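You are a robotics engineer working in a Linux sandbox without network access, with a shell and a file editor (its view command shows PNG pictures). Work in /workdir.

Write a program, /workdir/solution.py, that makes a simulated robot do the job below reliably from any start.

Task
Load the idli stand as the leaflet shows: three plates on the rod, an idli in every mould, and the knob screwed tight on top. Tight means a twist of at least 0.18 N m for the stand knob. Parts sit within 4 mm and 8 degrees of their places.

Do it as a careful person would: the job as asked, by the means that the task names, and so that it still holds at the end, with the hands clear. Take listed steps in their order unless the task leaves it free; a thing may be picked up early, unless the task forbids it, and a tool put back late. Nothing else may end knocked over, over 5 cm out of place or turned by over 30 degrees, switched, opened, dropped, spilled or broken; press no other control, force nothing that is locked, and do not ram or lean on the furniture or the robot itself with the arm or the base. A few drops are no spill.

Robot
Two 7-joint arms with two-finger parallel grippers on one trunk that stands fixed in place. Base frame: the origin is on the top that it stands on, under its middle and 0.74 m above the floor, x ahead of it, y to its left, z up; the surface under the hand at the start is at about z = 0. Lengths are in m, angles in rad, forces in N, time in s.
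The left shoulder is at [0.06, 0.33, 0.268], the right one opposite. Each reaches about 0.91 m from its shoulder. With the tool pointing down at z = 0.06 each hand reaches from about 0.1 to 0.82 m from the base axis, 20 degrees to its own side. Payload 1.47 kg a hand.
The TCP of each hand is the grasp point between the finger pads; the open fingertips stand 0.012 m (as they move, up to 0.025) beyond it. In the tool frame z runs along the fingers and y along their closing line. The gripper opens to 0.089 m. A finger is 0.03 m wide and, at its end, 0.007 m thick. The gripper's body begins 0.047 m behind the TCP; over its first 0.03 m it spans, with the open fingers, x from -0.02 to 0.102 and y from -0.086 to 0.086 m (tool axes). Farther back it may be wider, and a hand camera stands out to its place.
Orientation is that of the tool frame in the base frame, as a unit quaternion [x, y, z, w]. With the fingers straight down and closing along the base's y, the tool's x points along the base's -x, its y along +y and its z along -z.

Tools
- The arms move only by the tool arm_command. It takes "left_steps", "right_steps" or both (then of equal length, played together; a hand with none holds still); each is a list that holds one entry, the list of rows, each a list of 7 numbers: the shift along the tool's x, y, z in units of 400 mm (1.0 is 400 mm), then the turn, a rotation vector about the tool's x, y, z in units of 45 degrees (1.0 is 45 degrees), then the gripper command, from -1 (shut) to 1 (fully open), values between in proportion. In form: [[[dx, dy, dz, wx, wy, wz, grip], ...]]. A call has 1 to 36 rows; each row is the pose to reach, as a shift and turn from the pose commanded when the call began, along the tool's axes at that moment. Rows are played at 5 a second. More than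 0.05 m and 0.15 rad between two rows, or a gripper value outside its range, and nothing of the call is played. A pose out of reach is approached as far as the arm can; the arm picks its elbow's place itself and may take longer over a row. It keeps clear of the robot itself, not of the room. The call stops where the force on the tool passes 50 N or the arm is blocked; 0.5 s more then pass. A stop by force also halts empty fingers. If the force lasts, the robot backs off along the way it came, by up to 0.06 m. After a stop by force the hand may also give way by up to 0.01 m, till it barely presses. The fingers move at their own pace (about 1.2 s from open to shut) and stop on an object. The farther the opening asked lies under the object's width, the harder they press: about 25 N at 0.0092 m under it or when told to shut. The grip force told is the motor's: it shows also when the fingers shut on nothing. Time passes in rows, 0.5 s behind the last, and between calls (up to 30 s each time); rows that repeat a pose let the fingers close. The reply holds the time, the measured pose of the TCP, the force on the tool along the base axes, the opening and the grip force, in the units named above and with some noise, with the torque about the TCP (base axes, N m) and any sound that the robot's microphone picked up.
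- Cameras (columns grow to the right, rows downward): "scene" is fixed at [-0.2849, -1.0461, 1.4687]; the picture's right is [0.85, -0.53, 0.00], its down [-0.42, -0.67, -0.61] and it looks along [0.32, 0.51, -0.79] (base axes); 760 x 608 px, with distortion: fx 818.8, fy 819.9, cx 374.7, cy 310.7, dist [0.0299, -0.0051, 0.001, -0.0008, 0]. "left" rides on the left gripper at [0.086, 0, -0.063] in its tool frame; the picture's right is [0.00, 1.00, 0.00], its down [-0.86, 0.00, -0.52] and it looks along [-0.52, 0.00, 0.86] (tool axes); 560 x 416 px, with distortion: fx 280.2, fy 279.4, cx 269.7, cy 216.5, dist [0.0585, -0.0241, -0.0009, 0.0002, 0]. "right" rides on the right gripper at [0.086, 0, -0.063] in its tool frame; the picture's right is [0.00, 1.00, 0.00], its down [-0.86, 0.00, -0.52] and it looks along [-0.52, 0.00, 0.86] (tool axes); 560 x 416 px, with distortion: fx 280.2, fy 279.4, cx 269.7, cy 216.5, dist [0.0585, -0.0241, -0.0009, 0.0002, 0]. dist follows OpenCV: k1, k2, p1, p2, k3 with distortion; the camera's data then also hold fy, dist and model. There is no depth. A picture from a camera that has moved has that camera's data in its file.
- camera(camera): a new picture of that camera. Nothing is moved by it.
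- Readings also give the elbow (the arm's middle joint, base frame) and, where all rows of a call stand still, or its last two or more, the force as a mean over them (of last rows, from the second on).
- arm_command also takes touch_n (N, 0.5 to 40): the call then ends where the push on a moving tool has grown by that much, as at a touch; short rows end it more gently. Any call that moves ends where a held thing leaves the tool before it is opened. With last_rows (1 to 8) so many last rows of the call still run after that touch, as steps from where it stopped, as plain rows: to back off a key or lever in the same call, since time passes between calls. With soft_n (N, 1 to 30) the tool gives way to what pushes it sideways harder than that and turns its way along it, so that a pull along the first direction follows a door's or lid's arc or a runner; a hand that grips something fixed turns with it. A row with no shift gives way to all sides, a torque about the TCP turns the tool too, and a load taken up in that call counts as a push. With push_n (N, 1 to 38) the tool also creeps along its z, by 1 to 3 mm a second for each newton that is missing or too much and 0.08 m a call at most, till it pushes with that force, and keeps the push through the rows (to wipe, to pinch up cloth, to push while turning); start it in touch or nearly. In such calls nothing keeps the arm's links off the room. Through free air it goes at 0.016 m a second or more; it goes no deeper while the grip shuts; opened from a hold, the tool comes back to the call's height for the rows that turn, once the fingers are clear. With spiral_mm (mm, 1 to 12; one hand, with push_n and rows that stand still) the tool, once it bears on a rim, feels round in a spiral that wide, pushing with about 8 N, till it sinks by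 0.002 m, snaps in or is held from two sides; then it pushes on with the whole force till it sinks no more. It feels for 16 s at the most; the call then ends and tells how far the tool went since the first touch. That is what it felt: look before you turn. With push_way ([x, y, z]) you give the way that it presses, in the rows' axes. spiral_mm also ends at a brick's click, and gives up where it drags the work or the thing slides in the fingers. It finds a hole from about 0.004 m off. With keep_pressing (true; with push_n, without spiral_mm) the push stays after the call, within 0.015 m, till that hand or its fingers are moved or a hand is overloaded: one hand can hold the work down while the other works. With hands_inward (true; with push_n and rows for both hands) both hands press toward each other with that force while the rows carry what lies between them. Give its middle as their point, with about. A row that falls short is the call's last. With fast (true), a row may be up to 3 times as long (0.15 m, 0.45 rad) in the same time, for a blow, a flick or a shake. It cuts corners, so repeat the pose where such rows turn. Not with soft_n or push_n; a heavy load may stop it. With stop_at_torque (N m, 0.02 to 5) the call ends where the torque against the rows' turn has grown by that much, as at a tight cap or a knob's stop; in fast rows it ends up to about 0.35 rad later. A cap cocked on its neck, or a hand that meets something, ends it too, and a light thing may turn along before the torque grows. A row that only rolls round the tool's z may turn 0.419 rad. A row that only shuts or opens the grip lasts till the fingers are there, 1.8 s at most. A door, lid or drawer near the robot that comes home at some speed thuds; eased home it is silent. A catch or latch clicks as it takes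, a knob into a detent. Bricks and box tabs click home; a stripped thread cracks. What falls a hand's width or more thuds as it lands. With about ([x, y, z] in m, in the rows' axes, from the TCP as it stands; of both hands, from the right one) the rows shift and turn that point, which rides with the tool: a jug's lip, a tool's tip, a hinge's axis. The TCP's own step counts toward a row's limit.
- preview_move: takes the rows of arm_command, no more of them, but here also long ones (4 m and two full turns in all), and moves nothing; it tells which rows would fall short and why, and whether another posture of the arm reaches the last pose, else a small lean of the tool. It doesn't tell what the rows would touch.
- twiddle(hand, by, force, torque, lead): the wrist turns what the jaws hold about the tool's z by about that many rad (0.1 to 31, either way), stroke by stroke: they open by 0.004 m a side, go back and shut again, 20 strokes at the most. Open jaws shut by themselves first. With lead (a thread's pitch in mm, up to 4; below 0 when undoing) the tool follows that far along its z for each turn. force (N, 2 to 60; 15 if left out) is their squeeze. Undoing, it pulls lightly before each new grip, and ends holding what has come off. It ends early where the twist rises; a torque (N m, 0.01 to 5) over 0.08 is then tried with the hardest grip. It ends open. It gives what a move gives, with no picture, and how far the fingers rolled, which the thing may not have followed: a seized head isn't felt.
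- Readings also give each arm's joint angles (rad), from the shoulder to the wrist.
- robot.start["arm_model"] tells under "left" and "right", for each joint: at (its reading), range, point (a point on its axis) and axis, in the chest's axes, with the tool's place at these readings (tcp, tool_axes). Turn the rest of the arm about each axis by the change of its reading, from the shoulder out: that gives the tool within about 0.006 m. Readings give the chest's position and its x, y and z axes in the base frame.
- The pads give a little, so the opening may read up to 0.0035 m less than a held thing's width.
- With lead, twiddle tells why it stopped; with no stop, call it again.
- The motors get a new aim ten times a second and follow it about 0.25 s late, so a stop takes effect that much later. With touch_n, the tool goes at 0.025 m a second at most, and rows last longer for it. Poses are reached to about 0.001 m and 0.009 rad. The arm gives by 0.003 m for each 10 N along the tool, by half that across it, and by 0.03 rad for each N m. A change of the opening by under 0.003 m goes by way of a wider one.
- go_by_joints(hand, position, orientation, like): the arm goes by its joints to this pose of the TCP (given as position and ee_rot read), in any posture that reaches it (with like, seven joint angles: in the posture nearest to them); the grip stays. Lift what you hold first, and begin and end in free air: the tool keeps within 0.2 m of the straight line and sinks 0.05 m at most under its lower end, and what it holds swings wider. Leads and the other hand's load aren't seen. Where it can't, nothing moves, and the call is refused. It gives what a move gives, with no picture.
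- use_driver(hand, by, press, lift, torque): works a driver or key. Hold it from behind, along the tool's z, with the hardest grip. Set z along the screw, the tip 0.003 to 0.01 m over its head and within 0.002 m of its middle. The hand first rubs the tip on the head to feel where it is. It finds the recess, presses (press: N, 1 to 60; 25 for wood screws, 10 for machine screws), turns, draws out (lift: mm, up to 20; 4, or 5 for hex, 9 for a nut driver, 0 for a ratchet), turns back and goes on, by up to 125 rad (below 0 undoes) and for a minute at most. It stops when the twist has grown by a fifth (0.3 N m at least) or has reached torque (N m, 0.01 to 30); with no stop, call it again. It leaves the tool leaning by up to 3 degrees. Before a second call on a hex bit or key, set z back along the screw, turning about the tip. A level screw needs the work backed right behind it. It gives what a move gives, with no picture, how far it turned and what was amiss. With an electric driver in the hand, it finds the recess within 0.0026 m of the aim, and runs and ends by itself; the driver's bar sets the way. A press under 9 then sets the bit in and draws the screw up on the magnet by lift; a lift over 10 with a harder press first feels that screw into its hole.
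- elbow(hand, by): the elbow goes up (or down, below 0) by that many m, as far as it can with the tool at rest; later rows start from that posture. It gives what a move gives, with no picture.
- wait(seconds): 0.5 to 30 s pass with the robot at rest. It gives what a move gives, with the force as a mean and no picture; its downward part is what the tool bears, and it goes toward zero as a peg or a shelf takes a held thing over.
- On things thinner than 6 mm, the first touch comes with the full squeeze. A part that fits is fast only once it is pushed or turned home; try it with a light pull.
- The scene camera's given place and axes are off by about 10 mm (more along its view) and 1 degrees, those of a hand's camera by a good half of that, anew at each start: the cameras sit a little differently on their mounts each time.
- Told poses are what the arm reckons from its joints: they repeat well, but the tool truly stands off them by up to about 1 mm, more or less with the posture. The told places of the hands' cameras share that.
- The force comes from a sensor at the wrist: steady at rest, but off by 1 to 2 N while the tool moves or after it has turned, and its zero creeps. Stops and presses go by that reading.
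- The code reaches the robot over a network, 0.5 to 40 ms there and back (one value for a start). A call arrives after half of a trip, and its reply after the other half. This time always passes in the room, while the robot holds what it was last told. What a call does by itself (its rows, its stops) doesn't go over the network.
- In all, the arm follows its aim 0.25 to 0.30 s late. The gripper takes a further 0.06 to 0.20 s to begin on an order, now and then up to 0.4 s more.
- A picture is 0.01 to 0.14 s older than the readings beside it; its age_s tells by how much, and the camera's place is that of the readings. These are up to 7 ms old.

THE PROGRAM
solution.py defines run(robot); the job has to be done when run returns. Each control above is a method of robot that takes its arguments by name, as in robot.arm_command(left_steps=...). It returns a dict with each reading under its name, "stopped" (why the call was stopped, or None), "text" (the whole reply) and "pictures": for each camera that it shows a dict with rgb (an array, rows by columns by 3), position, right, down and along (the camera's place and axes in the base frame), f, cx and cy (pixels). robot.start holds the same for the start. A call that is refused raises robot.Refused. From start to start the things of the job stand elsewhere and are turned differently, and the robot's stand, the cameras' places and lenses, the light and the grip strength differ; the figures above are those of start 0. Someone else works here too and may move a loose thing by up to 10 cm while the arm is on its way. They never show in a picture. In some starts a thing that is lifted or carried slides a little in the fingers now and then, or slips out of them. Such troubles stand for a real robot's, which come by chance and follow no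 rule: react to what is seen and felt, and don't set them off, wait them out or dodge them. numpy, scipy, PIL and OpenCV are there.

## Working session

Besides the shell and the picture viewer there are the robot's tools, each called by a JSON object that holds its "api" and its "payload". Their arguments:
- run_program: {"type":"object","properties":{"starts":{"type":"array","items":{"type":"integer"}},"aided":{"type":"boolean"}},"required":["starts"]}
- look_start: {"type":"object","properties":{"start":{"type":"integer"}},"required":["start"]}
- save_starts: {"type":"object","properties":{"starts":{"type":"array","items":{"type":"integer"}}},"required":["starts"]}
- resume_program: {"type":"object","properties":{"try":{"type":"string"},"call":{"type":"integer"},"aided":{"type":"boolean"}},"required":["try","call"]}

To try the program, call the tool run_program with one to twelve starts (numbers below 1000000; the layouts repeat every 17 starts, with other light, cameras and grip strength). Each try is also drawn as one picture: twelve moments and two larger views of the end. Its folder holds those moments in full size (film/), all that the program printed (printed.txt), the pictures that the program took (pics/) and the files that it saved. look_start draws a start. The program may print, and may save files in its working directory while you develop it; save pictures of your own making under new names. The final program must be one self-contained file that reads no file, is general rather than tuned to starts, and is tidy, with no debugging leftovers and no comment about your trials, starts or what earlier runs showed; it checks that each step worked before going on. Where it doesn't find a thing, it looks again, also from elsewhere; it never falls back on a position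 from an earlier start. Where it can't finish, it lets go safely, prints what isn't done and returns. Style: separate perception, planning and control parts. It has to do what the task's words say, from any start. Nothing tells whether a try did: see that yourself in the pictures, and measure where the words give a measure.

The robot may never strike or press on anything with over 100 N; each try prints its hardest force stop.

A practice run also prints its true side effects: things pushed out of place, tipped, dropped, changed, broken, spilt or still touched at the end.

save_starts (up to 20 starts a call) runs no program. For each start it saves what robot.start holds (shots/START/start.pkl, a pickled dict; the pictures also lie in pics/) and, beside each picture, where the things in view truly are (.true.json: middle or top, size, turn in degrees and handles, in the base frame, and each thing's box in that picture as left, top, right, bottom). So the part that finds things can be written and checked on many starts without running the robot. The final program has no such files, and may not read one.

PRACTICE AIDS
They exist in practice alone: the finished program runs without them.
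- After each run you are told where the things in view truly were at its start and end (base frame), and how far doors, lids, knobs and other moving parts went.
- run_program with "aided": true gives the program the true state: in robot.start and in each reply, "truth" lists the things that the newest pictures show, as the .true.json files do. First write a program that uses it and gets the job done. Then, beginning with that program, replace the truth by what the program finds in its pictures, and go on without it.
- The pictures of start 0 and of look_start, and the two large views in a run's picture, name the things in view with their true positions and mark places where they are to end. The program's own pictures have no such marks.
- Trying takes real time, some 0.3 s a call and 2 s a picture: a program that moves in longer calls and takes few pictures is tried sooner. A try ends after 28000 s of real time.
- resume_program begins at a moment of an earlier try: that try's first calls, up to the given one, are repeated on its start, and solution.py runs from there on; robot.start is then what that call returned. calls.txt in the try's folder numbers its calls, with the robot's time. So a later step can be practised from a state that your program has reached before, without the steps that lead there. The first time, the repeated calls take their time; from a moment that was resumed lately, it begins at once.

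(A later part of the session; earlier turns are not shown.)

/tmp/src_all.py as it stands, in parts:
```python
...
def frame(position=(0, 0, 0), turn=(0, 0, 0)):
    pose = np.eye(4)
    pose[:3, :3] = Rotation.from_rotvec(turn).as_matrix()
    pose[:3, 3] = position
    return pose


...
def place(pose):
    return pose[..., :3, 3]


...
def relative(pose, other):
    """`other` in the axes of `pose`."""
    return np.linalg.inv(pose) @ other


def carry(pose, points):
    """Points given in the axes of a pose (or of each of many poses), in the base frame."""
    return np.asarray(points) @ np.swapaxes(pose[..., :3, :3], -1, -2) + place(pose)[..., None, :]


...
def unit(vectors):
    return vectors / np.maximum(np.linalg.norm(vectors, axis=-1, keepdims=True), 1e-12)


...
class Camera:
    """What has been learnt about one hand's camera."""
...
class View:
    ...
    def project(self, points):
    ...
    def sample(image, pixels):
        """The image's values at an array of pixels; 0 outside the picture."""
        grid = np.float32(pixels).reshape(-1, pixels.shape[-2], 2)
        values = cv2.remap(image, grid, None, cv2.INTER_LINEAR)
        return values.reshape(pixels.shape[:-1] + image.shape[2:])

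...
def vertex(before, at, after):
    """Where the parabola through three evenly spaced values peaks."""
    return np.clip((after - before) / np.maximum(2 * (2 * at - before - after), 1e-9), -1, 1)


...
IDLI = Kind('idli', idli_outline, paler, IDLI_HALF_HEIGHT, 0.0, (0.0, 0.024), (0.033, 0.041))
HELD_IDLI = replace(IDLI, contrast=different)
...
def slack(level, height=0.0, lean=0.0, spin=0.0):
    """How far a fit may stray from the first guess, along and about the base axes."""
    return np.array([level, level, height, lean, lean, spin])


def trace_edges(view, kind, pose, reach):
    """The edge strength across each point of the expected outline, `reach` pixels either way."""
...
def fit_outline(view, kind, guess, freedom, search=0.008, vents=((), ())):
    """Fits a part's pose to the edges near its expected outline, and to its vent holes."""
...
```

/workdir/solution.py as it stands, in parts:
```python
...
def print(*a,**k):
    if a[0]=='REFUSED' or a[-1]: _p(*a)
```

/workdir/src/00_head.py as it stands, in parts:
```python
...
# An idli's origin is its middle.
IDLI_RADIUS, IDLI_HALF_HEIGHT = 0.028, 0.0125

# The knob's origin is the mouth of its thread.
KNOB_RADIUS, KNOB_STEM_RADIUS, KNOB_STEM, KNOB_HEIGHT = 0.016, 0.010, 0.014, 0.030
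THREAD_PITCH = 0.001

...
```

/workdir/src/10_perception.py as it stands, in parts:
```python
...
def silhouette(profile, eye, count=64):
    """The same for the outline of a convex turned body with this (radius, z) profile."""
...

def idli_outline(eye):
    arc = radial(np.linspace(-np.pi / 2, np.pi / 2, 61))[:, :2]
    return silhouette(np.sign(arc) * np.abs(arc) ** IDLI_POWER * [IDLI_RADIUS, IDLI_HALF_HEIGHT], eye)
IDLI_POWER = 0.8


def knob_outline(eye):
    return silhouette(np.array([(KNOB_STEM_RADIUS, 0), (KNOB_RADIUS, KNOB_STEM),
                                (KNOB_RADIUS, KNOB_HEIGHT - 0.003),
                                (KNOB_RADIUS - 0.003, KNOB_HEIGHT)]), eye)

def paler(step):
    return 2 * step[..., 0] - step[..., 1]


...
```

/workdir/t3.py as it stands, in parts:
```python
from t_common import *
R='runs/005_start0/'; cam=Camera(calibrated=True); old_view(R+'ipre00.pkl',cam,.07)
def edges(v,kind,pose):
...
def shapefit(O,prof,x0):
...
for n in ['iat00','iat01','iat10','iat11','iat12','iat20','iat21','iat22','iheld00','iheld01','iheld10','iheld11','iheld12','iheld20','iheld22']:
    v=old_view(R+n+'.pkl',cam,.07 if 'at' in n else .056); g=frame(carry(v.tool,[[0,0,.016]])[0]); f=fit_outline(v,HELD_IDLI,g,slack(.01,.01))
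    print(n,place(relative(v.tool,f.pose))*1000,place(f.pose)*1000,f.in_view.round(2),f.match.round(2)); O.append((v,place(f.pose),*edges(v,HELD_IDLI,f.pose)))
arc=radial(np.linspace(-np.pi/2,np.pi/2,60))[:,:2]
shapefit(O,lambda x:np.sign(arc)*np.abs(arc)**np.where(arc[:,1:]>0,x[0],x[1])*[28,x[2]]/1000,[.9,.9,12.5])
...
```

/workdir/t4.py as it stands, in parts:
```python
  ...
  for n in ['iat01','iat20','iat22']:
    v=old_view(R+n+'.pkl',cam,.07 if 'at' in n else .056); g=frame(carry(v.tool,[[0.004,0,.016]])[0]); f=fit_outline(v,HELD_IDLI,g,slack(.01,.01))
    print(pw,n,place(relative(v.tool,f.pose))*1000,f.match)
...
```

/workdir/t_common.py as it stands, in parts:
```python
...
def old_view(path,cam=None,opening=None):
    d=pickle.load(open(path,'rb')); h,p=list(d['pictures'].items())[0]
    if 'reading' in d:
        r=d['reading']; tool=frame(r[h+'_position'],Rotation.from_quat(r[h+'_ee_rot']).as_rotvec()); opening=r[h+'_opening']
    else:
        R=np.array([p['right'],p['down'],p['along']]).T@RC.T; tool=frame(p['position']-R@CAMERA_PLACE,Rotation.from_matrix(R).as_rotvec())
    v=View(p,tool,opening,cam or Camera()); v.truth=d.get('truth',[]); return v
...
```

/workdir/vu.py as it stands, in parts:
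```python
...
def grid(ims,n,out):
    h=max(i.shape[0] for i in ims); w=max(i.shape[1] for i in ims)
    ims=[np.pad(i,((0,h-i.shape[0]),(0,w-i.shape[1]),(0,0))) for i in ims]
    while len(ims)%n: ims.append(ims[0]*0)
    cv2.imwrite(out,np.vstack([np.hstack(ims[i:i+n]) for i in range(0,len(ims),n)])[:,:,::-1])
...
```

View /workdir/v/a.png

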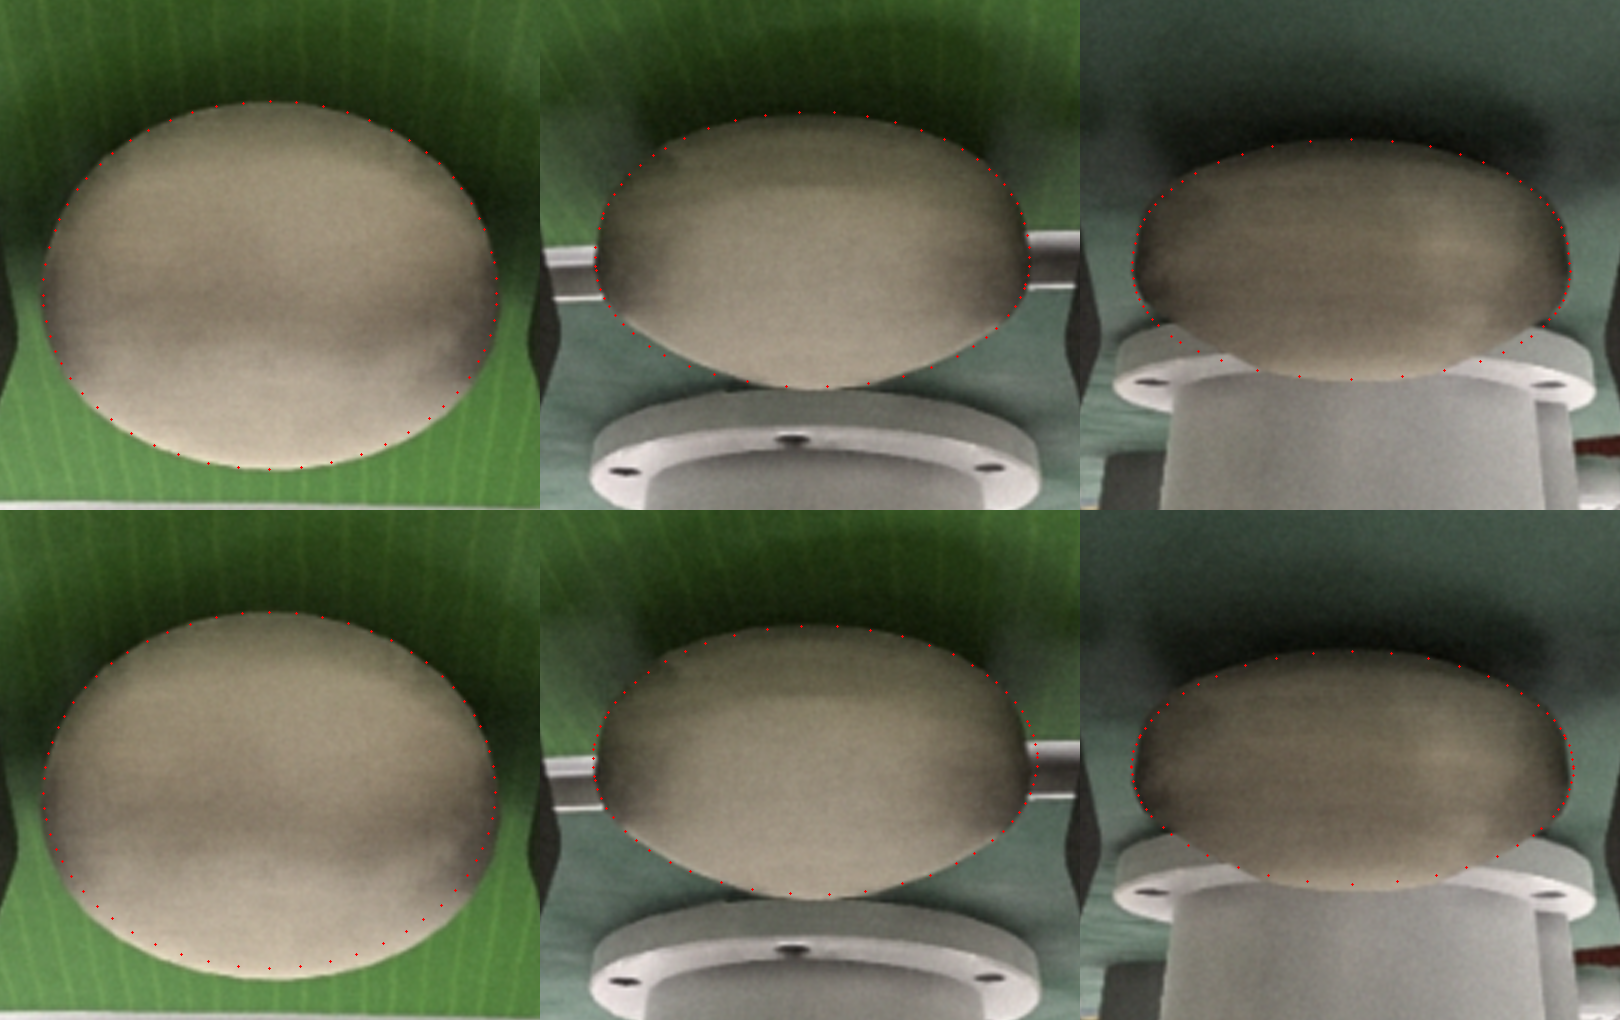

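```bash
cd /workdir && python3 - <<'E'
p='src/10_perception.py'; s=open(p).read()
a=s.index("def idli_outline"); b=s.index("def paler")
s=s[:a]+'''def idli_outline(eye):
    return silhouette(IDLI_PROFILE, eye)


def knob_outline(eye):
    return silhouette(KNOB_PROFILE, eye)


'''+s[b:]
open(p,'w').write(s)
p='src/00_head.py'; s=open(p).read()
s=s.replace("""IDLI_RADIUS, IDLI_HALF_HEIGHT = 0.028, 0.0125
""","""IDLI_RADIUS, IDLI_HALF_HEIGHT, IDLI_CAP = 0.028, 0.0125, 0.009
IDLI_PROFILE = np.array([(IDLI_RADIUS * r, side * (IDLI_HALF_HEIGHT - IDLI_CAP * r ** 2.1))
                         for r in np.linspace(0, 1, 20) for side in (-1, 1)])
""")
s=s.replace("""KNOB_RADIUS, KNOB_STEM_RADIUS, KNOB_STEM, KNOB_HEIGHT = 0.016, 0.010, 0.014, 0.030
""","""KNOB_RADIUS, KNOB_HEIGHT = 0.016, 0.030
KNOB_PROFILE = np.array([(0.0097, 0.0), (0.01575, 0.015), (0.01575, 0.0266), (0.0129, KNOB_HEIGHT)])
""")
open(p,'w').write(s)
s=open('t3.py').read()
s=s.replace("[[0,0,.016]]","[[0.004,0,.016]]")
a=s.index("arc=radial"); s=s[:a]+'''r=np.linspace(0,1,20)
shapefit(O,lambda x:np.r_[np.c_[28*r,12.5-x[0]*r**x[2]],np.c_[28*r,-12.5+x[1]*r**x[2]]]/1000,[9,9,2.1])
shapefit(O,lambda x:np.r_[np.c_[x[3]*r,x[4]-x[0]*r**x[2]],np.c_[x[3]*r,-x[4]+x[1]*r**x[2]],[[28,0]]]/1000,[9,9,2.1,27.5,12.5])
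shapefit(O,lambda x:np.r_[np.c_[x[2]*r,12.5-x[0]*r**x[1]],np.c_[x[2]*r,-12.5+x[0]*r**x[1]],[[28,0]]]/1000,[9,2.1,27.5])
'''
open('t3.py','w').write(s)
E
python3 t3.py
```

```text
iat00 [ 3.93  0.38 14.67] [ 362.01 -252.7    16.96] 1.0 0.89
iat01 [ 3.18 -0.15 12.85] [ 270.94 -246.35   15.  ] 1.0 0.7
iat10 [ 4.28  0.05 14.33] [ 399.74 -368.5    16.92] 1.0 0.73
iat11 [ 3.56 -0.2  15.39] [ 405.58 -497.68   12.39] 1.0 0.75
iat12 [ 4.03 -0.76 17.72] [ 285.73 -486.25   12.79] 1.0 0.8
iat20 [ 7.78 -1.46 14.01] [ 230.53 -344.51   17.73] 0.98 0.48
iat21 [ 3.94 -0.57 15.1 ] [115.62 -91.04  12.71] 1.0 0.72
iat22 [ 2.69  0.19 18.77] [ 121.22 -450.55   10.59] 1.0 0.72
iheld00 [ 4.19 -0.   14.65] [ 361.92 -252.98  175.32] 0.59 0.87
iheld01 [ 3.44 -0.22 12.95] [ 271.13 -246.22  177.36] 0.58 0.76
iheld10 [ 4.82  0.07 14.42] [ 400.46 -368.21  176.25] 0.59 0.92
iheld11 [ 4.4   0.02 14.52] [ 406.2  -496.95  175.88] 0.59 0.95
iheld12 [ 4.5   0.07 17.3 ] [ 286.41 -486.1   173.19] 0.62 0.98
iheld20 [ 7.53  0.43 14.5 ] [ 229.46 -346.58  173.77] 0.42 0.56
iheld22 [10.03  0.55 12.18] [ 125.44 -458.83  175.06] 0.33 0.71
15 [8.93 8.34 3.11] 0.28313561442925267 1.4747692622726658
15 [ 9.68  9.28  2.49 27.48 13.61] 0.2852804660501498 1.1855239858839635
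15 [ 8.52  3.07 27.55] 0.2864109019089619 1.5185162394584137/workdir/t3.py:21: RuntimeWarning: divide by zero encountered in power
  shapefit(O,lambda x:np.r_[np.c_[x[3]*r,x[4]-x[0]*r**x[2]],np.c_[x[3]*r,-x[4]+x[1]*r**x[2]],[[28,0]]]/1000,[9,9,2.1,27.5,12.5])
/tmp/src_all.py:275: RuntimeWarning: invalid value encountered in multiply
  ahead = unit(UP * profile[:, 1].mean() - eye)
/tmp/src_all.py:283: RuntimeWarning: invalid value encountered in multiply
  points = unit(level) * radius[:, None] + UP * z[:, None]
/workdir/t3.py:22: RuntimeWarning: divide by zero encountered in power
  shapefit(O,lambda x:np.r_[np.c_[x[2]*r,12.5-x[0]*r**x[1]],np.c_[x[2]*r,-12.5+x[0]*r**x[1]],[[28,0]]]/1000,[9,2.1,27.5])
numpy/_core/_methods.py:134: RuntimeWarning: invalid value encountered in reduce
  ret = umr_sum(arr, axis, dtype, out, keepdims, where=where)
```

```bash
cd /workdir && cat > t4.py <<'E'
from t_common import *
R='runs/005_start0/'; cam=Camera(calibrated=True); old_view(R+'ipre00.pkl',cam,.07)
ims=[]
for n in ['iat00','iat01','iat10','iat11','iat12','iat21','iat20','iat22','iheld20','iheld22']:
    v=old_view(R+n+'.pkl',cam,.07 if 'at' in n else .056); g=frame(carry(v.tool,[[0.004,0,.018 if n[-2:] in('20','22','12') else .015]])[0]); f=fit_outline(v,HELD_IDLI,g,slack(.001,.001),0.002)
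    points,normals=IDLI.outline(place(relative(f.pose,v.pose))); points,normals=silhouette(IDLI_PROFILE,place(relative(f.pose,v.pose)),760)
    px=v.project(carry(f.pose,points)); px=ndimage.gaussian_filter1d(px,4,axis=0,mode='wrap'); ac=unit((normals@v.pose[:3,:3])[:,:2]); k=np.argmax(-ac[:,1]); px=np.roll(px,-k,0); ac=np.roll(ac,-k,0)
    st=np.arange(8,-8,-.125); im=v.sample(v.rgb,px[None]+st[:,None,None]*ac[None]); im=(255*(im/255)**.6).astype(np.uint8); im[64,::4]=(255,0,0); cv2.putText(im,n,(5,120),0,.5,(255,0,0)); ims.append(im)
grid(ims,2,'v/a.png')
E
python3 t4.py
```

```text
(no output)
```

View /workdir/v/a.png

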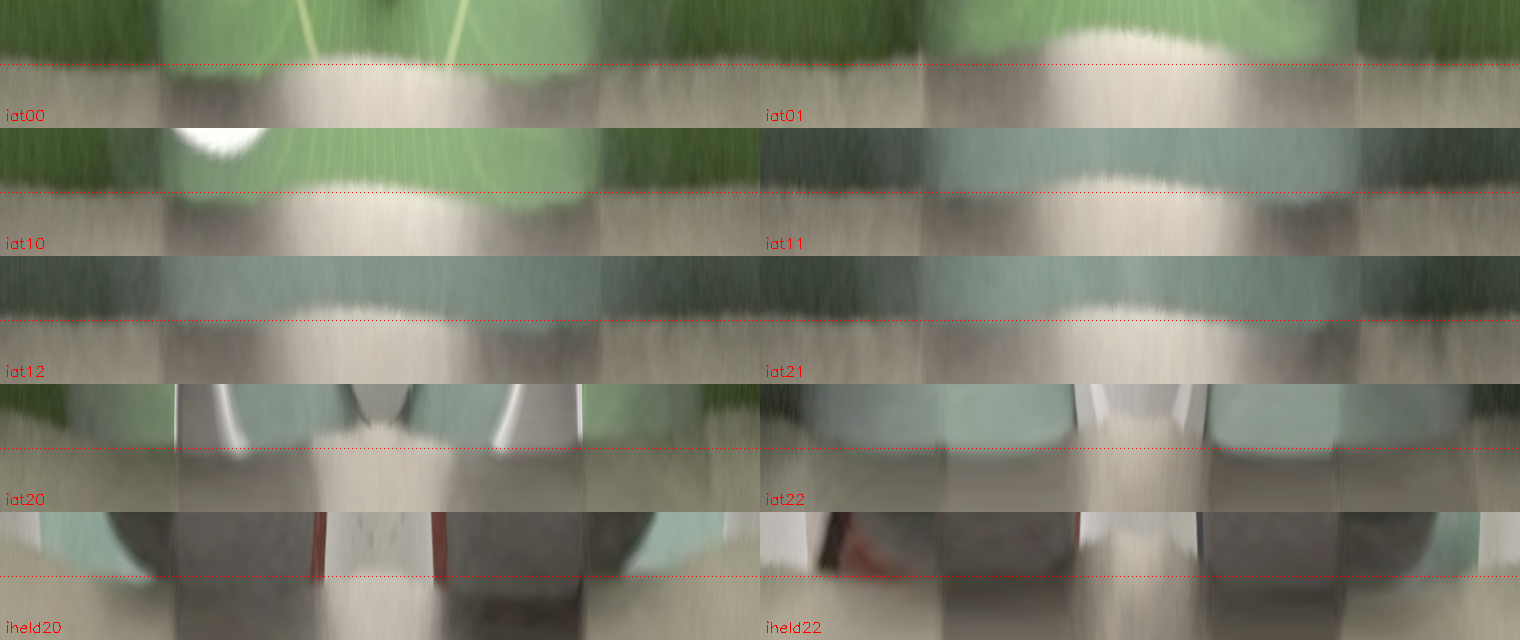

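```bash
cd /workdir && cat > t3.py <<'E'
from t_common import *
import t_common
R='runs/005_start0/'; cam=Camera(calibrated=True); old_view(R+'ipre00.pkl',cam,.07)
def edges(v,kind,pose,w):
    points,pixels,across,steps,strength,seen=trace_edges(v,kind,pose,w); rows=np.arange(len(points)); pk=strength[:,1:-1].argmax(1)+1
    b,a,c=(strength[rows,pk+k] for k in (-1,0,1)); return pixels+across*(steps[pk]+.5*vertex(b,a,c))[:,None],across,seen&(a>6)
N=['iat00','iat01','iat10','iat11','iat12','iat20','iat21','iat22','iheld00','iheld01','iheld10','iheld11','iheld12','iheld20','iheld22']
V=[old_view(R+n+'.pkl',cam,.07 if 'at' in n else .056) for n in N]
C=np.array([carry(v.tool,[[.004,0,{'20':.018,'22':.018,'12':.018,'01':.011}.get(n[-2:],.015)]])[0] for v,n in zip(V,N)])
r=np.array([0,.3,.5,.65,.8,.9,.96,1])*28
prof=lambda x:np.r_[np.c_[r,np.r_[12.5,x[:7]]],np.c_[r,-np.r_[12.5,x[7:14]]]]/1000
x0=np.tile(12.5-8.5*(r[1:]/28)**3,2)
for w in (7,5,3,2.5):
    t_common.IDLI_PROFILE=prof(x0); O=[edges(v,HELD_IDLI,frame(c),w) for v,c in zip(V,C)]
    def res(x):
        o=[]
        for v,c,(e,a,ok) in zip(V,C+x[14:].reshape(-1,3)/1000,O):
            p,_=silhouette(prof(x),place(v.pose)-c); o.append(((v.project(p+c)-e)*a).sum(1)[ok])
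        return np.r_[np.concatenate(o),x[14:]*.3,(x[:14]-x0)*.3]
    s=least_squares(res,np.r_[x0,np.zeros(C.size)],loss='cauchy',f_scale=w/5); x0=s.x[:14]; C=C+s.x[14:].reshape(-1,3)/1000
    print(x0,np.median(np.abs(s.fun)),np.percentile(np.abs(s.fun),90))
print(r)
for n,v,c in zip(N,V,C): print(n,place(relative(v.tool,frame(c)))*1000,end=' ')
E
python3 t3.py
```

```text
[12.27 11.63  9.77  7.66  6.04  4.89  2.21 12.27 11.44 10.8   8.74  7.07  5.89  3.81] 0.3023019486653271 1.0356511273840698
[12.27 11.72  9.83  7.56  6.05  4.88  2.3  12.27 11.44 10.63  8.53  6.88  5.75  3.6 ] 0.2900840709095288 0.837593420179858
[12.27 11.76  9.95  7.56  6.06  4.84  2.18 12.27 11.43 10.56  8.44  6.77  5.65  3.5 ] 0.2795111876594643 0.8834438809662422
[12.27 11.67  9.77  7.56  6.11  4.81  2.2  12.27 11.43 10.52  8.36  6.72  5.59  3.41] 0.26037509623049104 0.8998366555472969
[ 0.    8.4  14.   18.2  22.4  25.2  26.88 28.  ]
iat00 [ 3.39  0.26 15.49] iat01 [ 3.75 -0.07 11.72] iat10 [ 3.93  0.06 14.92] iat11 [ 3.68 -0.13 15.26] iat12 [ 4.06 -0.67 17.72] iat20 [ 3.33  0.35 18.55] iat21 [ 3.93 -0.5  15.13] iat22 [ 3.03  0.13 18.32] iheld00 [ 3.66  0.04 15.46] iheld01 [ 4.22 -0.13 11.49] iheld10 [ 4.25  0.04 15.32] iheld11 [ 3.75 -0.03 15.57] iheld12 [ 4.    0.06 18.07] iheld20 [ 3.82  0.04 18.38] iheld22 [ 4.07 -0.15 18.09] 
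```

```bash
cd /workdir && sed -n '/^def run/,$p' runs/008_start0/solution.py; cut -c1-210 runs/008_start0/printed.txt | grep -v '^right J' | sed 's/ q \[.*//' | tail -32
```

```text
def run(robot):
    c = Ctl(robot); pi=np.pi; Z=np.array([0,0,1.])
    h='right' if robot.start['right_gripper_force']>10 else 'left'; c.g[h]=-1
    g=np.array([0.273,-0.019,0.184]) if h=='right' else c.p[h]+[0.001,0,0]
    for d in ([0.0015,0,0],[-0.0015,0,0],[0,0.003,0],[0,-0.002,0],[0.004,0,0]):
        c.move(h,g+d,hold=1,quiet=True); tt(c.last)
        r=c.move(h,g+d-Z*(0.009 if h=='right' else 0.014),step=0.002,touch_n=6); tt(r)
        c.move(h,g+d,quiet=True)
   TRUTH [(' foot', [0.273, -0.019, 0.072], -91.0, 0), ('plate', [0.273, -0.019, 0.115], -98.0, 0), ('plate', [0.273, -0.019, 0.077], -31.0, 0), ('plate', [0.272, -0.019, 0.039], 30.0, 0), (' knob', [0.275, -0.
right t 291.0 pos [0.2744, -0.019, 0.1799] err [-0.1  0.   4.9] rot [-0.14  0.08 -0.  ] F [-0.8, -0.6, 0.3] M [0.01, -0.01, 0.0] op 0.0317 24.3
   TRUTH [(' foot', [0.273, -0.019, 0.072], -91.0, 0), ('plate', [0.273, -0.019, 0.115], -98.0, 0), ('plate', [0.273, -0.019, 0.077], -31.0, 0), ('plate', [0.272, -0.019, 0.039], 30.0, 0), (' knob', [0.275, -0.
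   TRUTH [(' foot', [0.273, -0.019, 0.072], -91.0, 0), ('plate', [0.273, -0.019, 0.115], -98.0, 0), ('plate', [0.273, -0.019, 0.077], -31.0, 0), ('plate', [0.272, -0.019, 0.039], 30.0, 0), (' knob', [0.272, -0.
right t 294.3 pos [0.2721, -0.0194, 0.1759] err [ 0.6 -0.4  0.9] rot [0. 0. 0.] F [2.0, -0.7, -0.8] M [0.08, 0.07, 0.04] op 0.0317 24.4
   TRUTH [(' foot', [0.273, -0.019, 0.072], -91.0, 0), ('plate', [0.273, -0.019, 0.115], -98.0, 0), ('plate', [0.273, -0.019, 0.077], -32.0, 0), ('plate', [0.272, -0.019, 0.039], 30.0, 0), (' knob', [0.273, -0.
   TRUTH [(' foot', [0.271, -0.019, 0.072], -91.0, 0), ('plate', [0.271, -0.019, 0.115], -100.0, 0), ('plate', [0.271, -0.019, 0.077], -31.0, 0), ('plate', [0.271, -0.019, 0.039], 30.0, 0), (' knob', [0.274, -0
right t 297.6 pos [0.2734, -0.0153, 0.1802] err [0.4 0.7 5.2] rot [ 0.14 -0.08  0.  ] F [0.0, -0.3, 0.4] M [0.04, -0.01, 0.0] op 0.0317 24.2
   TRUTH [(' foot', [0.271, -0.019, 0.072], -91.0, 0), ('plate', [0.271, -0.019, 0.115], -100.0, 0), ('plate', [0.271, -0.019, 0.077], -31.0, 0), ('plate', [0.271, -0.019, 0.039], 30.0, 0), (' knob', [0.274, -0
   TRUTH [(' foot', [0.271, -0.019, 0.072], -91.0, 0), ('plate', [0.271, -0.019, 0.115], -100.0, 0), ('plate', [0.271, -0.019, 0.077], -31.0, 0), ('plate', [0.271, -0.019, 0.039], 30.0, 0), (' knob', [0.273, -0
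right t 301.1 pos [0.2723, -0.0206, 0.1794] err [-0.7  0.4  4.4] rot [-0.03  0.11 -0.  ] F [-0.9, -0.5, 0.3] M [0.1, -0.01, 0.0] op 0.0317 25.0
   TRUTH [(' foot', [0.271, -0.019, 0.072], -91.0, 0), ('plate', [0.271, -0.019, 0.115], -100.0, 0), ('plate', [0.271, -0.019, 0.077], -31.0, 0), ('plate', [0.271, -0.019, 0.039], 30.0, 0), (' knob', [0.273, -0
   TRUTH [(' foot', [0.271, -0.019, 0.072], -91.0, 0), ('plate', [0.271, -0.019, 0.115], -100.0, 0), ('plate', [0.271, -0.019, 0.077], -31.0, 0), ('plate', [0.271, -0.019, 0.039], 30.0, 0), (' knob', [0.278, -0
right t 304.5 pos [0.277, -0.0197, 0.1803] err [ 0.  -0.7  5.3] rot [-0.08 -0.14  0.  ] F [0.0, -0.6, 0.3] M [0.05, 0.02, 0.0] op 0.0317 24.8
   TRUTH [(' foot', [0.271, -0.019, 0.072], -91.0, 0), ('plate', [0.271, -0.019, 0.115], -100.0, 0), ('plate', [0.271, -0.019, 0.077], -31.0, 0), ('plate', [0.271, -0.019, 0.039], 30.0, 0), (' knob', [0.278, -0
```

```bash
cd /workdir && sed -n '/^def run/,$p' runs/007_start0/solution.py; grep -v 'TRUTH\|>>' runs/007_start0/printed.txt | sed 's/ q \[.*//; s/err.*F/F/' | tail -22 | cut -c1-140;  grep TRUTH runs/007_start0/printed.txt | tail -1 | sed "s/(' idli[^)]*), //g"; python3 -c "
import pickle;print(pickle.load(open('runs/003_start0/p0.pkl','rb'))['reading'].keys())"
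```

```text
def run(robot):
    c = Ctl(robot); pi=np.pi; Z=np.array([0,0,1.]); c.g['right']=0.02/0.089*2-1
    g=np.array([0.273,-0.019,0.185]); c.move('right',g,hold=2)
    r=c.move('right',g-Z*0.02,step=0.001,touch_n=2); tt(c.snap('right','k0'))

    r=c.move('right',hold=8,push_n=5); tt(r)
    def roll(a,lead=0,rs=0.4,**kw):
        n=int(np.ceil(abs(a)/rs)); rows=[[0,0,lead*a/2/pi*k/n/0.4,0,0,a*k/n/(pi/4),c.g['right']] for k in range(1,n+1)]
        r=robot.arm_command(right_steps=[rows],**kw); c.p['right']=np.array(r['right_position']); c.R['right']=Rot.from_quat(r['right_ee_rot'])
        if a>0: print('roll',round(a,2),r['time_s'],r['right_position'],r['right_contact_force'],r['right_moment'],r['right_joint angles'][6],r['right_opening'],(r['stopped'] or '')[:70],[(x['centre'][2],x['yaw']) for x in r['truth'] if np.hypot(x['centre'][0]-0.268,x['centre'][1]+0.02)<0.02])
        return r
    def grip(o):
        c.g['right']=o/0.089*2-1; return robot.arm_command(right_steps=[[[0,0,0,0,0,0,c.g['right']]]])
    roll(1.9,0.001,stop_at_torque=0.08)
    for i in range(11):
        grip(0.044); roll(-1.5*pi); r=grip(0.0); print('     ',r['right_contact_force'],r['right_moment'])
        r=roll(1.5*pi,0.001,0.4 if i<5 else 0.14,stop_at_torque=0.08)
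        if r['stopped'] and i>=5: break
    c.snap('right','k1')
    r=c.move('right',hold=8,push_n=15,keep_pressing=True); tail(r)
    m0=r['right_moment'][2]
    for i in range(16):
        r=roll(0.04,0,0.02,push_n=15,keep_pressing=True)
        if abs(r['right_moment'][2]-m0)>0.45: break
    grip(0.05); r=robot.wait(seconds=1); tail(r)
roll 4.71 351.9 [0.2734, -0.0189, 0.1684] [-0.8, 1.4, 5.2] [-0.28, -0.11, -0.05] 2.217 0.0317  [(0.072, -92.0), (0.115, -99.0), (0.077, -33.
      [-0.1, 0.3, 0.5] [-0.02, -0.01, 0.01]
roll 4.71 365.0 [0.2733, -0.0189, 0.1673] [0.1, 1.7, 5.5] [-0.3, -0.03, -0.06] 2.22 0.0317  [(0.072, -92.0), (0.115, -99.0), (0.077, -33.0),
      [0.0, 0.3, 0.2] [-0.01, 0.0, 0.0]
roll 4.71 376.0 [0.2733, -0.0188, 0.1669] [0.1, 1.6, 6.6] [-0.4, -0.09, -0.19] 0.702 0.0317 stopped in row 24 (right hand): the torque grew 
right t 378.4 pos [0.2733, -0.0188, 0.1669] F [-2.9, -2.5, 15.7] M [-0.43, 0.04, -0.12] op 0.0317 24.7
roll 0.04 379.4 [0.2736, -0.0182, 0.1667] [-2.0, -0.4, 14.4] [-0.45, -0.07, 0.01] 0.73 0.0317  [(0.072, -93.0), (0.115, -100.0), (0.077, -33
roll 0.04 380.4 [0.2735, -0.0182, 0.1667] [-0.9, 0.1, 14.3] [-0.49, 0.07, 0.07] 0.768 0.0317  [(0.072, -93.0), (0.115, -100.0), (0.077, -33.
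roll 0.04 381.4 [0.2735, -0.0182, 0.1667] [-1.9, -0.7, 16.5] [-0.5, 0.03, 0.06] 0.808 0.0317  [(0.072, -93.0), (0.115, -100.0), (0.077, -33.
roll 0.04 382.4 [0.2735, -0.0182, 0.1666] [-1.0, 0.3, 14.2] [-0.51, 0.0, 0.1] 0.843 0.0317  [(0.072, -93.0), (0.115, -100.0), (0.077, -33.0)
roll 0.04 383.3 [0.2736, -0.0182, 0.1665] [-1.3, -0.3, 14.5] [-0.52, -0.12, 0.12] 0.885 0.0317  [(0.072, -93.0), (0.115, -100.0), (0.077, -3
roll 0.04 384.3 [0.2736, -0.0182, 0.1665] [-0.8, 0.0, 14.8] [-0.51, 0.01, 0.12] 0.923 0.0317  [(0.072, -93.0), (0.115, -100.0), (0.077, -33.
roll 0.04 385.5 [0.2737, -0.0182, 0.1665] [-1.3, 0.0, 14.5] [-0.59, -0.1, 0.07] 0.963 0.0314  [(0.072, -93.0), (0.115, -100.0), (0.077, -34.
roll 0.04 386.5 [0.2737, -0.018, 0.1664] [-1.5, -0.8, 16.3] [-0.46, 0.02, 0.17] 1.004 0.0314  [(0.072, -93.0), (0.115, -100.0), (0.077, -34.
roll 0.04 387.5 [0.2738, -0.0179, 0.1664] [-0.7, 0.7, 14.2] [-0.49, 0.0, 0.15] 1.04 0.0317  [(0.072, -94.0), (0.115, -101.0), (0.077, -34.0)
roll 0.04 388.5 [0.2741, -0.0174, 0.1662] [0.4, 2.4, 13.1] [-0.48, -0.07, 0.15] 1.075 0.0317  [(0.072, -95.0), (0.115, -102.0), (0.077, -35.
roll 0.04 389.4 [0.2741, -0.0174, 0.1662] [-0.1, 1.6, 15.5] [-0.46, 0.02, 0.17] 1.112 0.0317  [(0.072, -95.0), (0.115, -102.0), (0.077, -35.
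roll 0.04 390.4 [0.2741, -0.0175, 0.1661] [-0.4, 0.8, 15.5] [-0.4, -0.05, 0.2] 1.152 0.0317  [(0.072, -96.0), (0.115, -103.0), (0.077, -36.0
roll 0.04 391.4 [0.2741, -0.0175, 0.166] [-1.4, -0.4, 16.6] [-0.48, 0.02, 0.18] 1.189 0.0317  [(0.072, -97.0), (0.115, -104.0), (0.077, -37.
roll 0.04 392.4 [0.2742, -0.0176, 0.166] [-0.9, 0.8, 14.2] [-0.56, -0.07, 0.2] 1.23 0.0317  [(0.072, -98.0), (0.115, -106.0), (0.077, -39.0)
roll 0.04 393.4 [0.2743, -0.0179, 0.1659] [0.3, 1.8, 13.8] [-0.46, 0.03, 0.12] 1.269 0.0317  [(0.072, -99.0), (0.115, -106.0), (0.077, -40.0
roll 0.04 394.4 [0.2746, -0.0172, 0.1658] [-0.1, 2.0, 15.2] [-0.48, -0.01, 0.21] 1.311 0.0317  [(0.072, -100.0), (0.115, -108.0), (0.077, -4
   TRUTH [(' foot', [0.273, -0.019, 0.072], -91.0, 0), ('plate', [0.274, -0.019, 0.115], -98.0, 0), ('plate', [0.273, -0.019, 0.077], -31.0, 0), ('plate', [0.273, -0.019, 0.039], 30.0, 0), (' knob', [0.273, -0.019, 0.155], 145.0, 0)]
dict_keys(['stopped', 'text', 'time_s', 'left_position', 'left_ee_rot', 'left_contact_force', 'left_mean force', 'left_moment', 'left_opening', 'left_gripper_force', 'left_joint angles', 'left_elbow', 'right_position', 'right_ee_rot', 'right_contact_force', 'right_mean force', 'right_moment', 'right_opening', 'right_gripper_force', 'right_joint angles', 'right_elbow', 'chest position', 'chest axes', 'truth', 'pictures'])
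```

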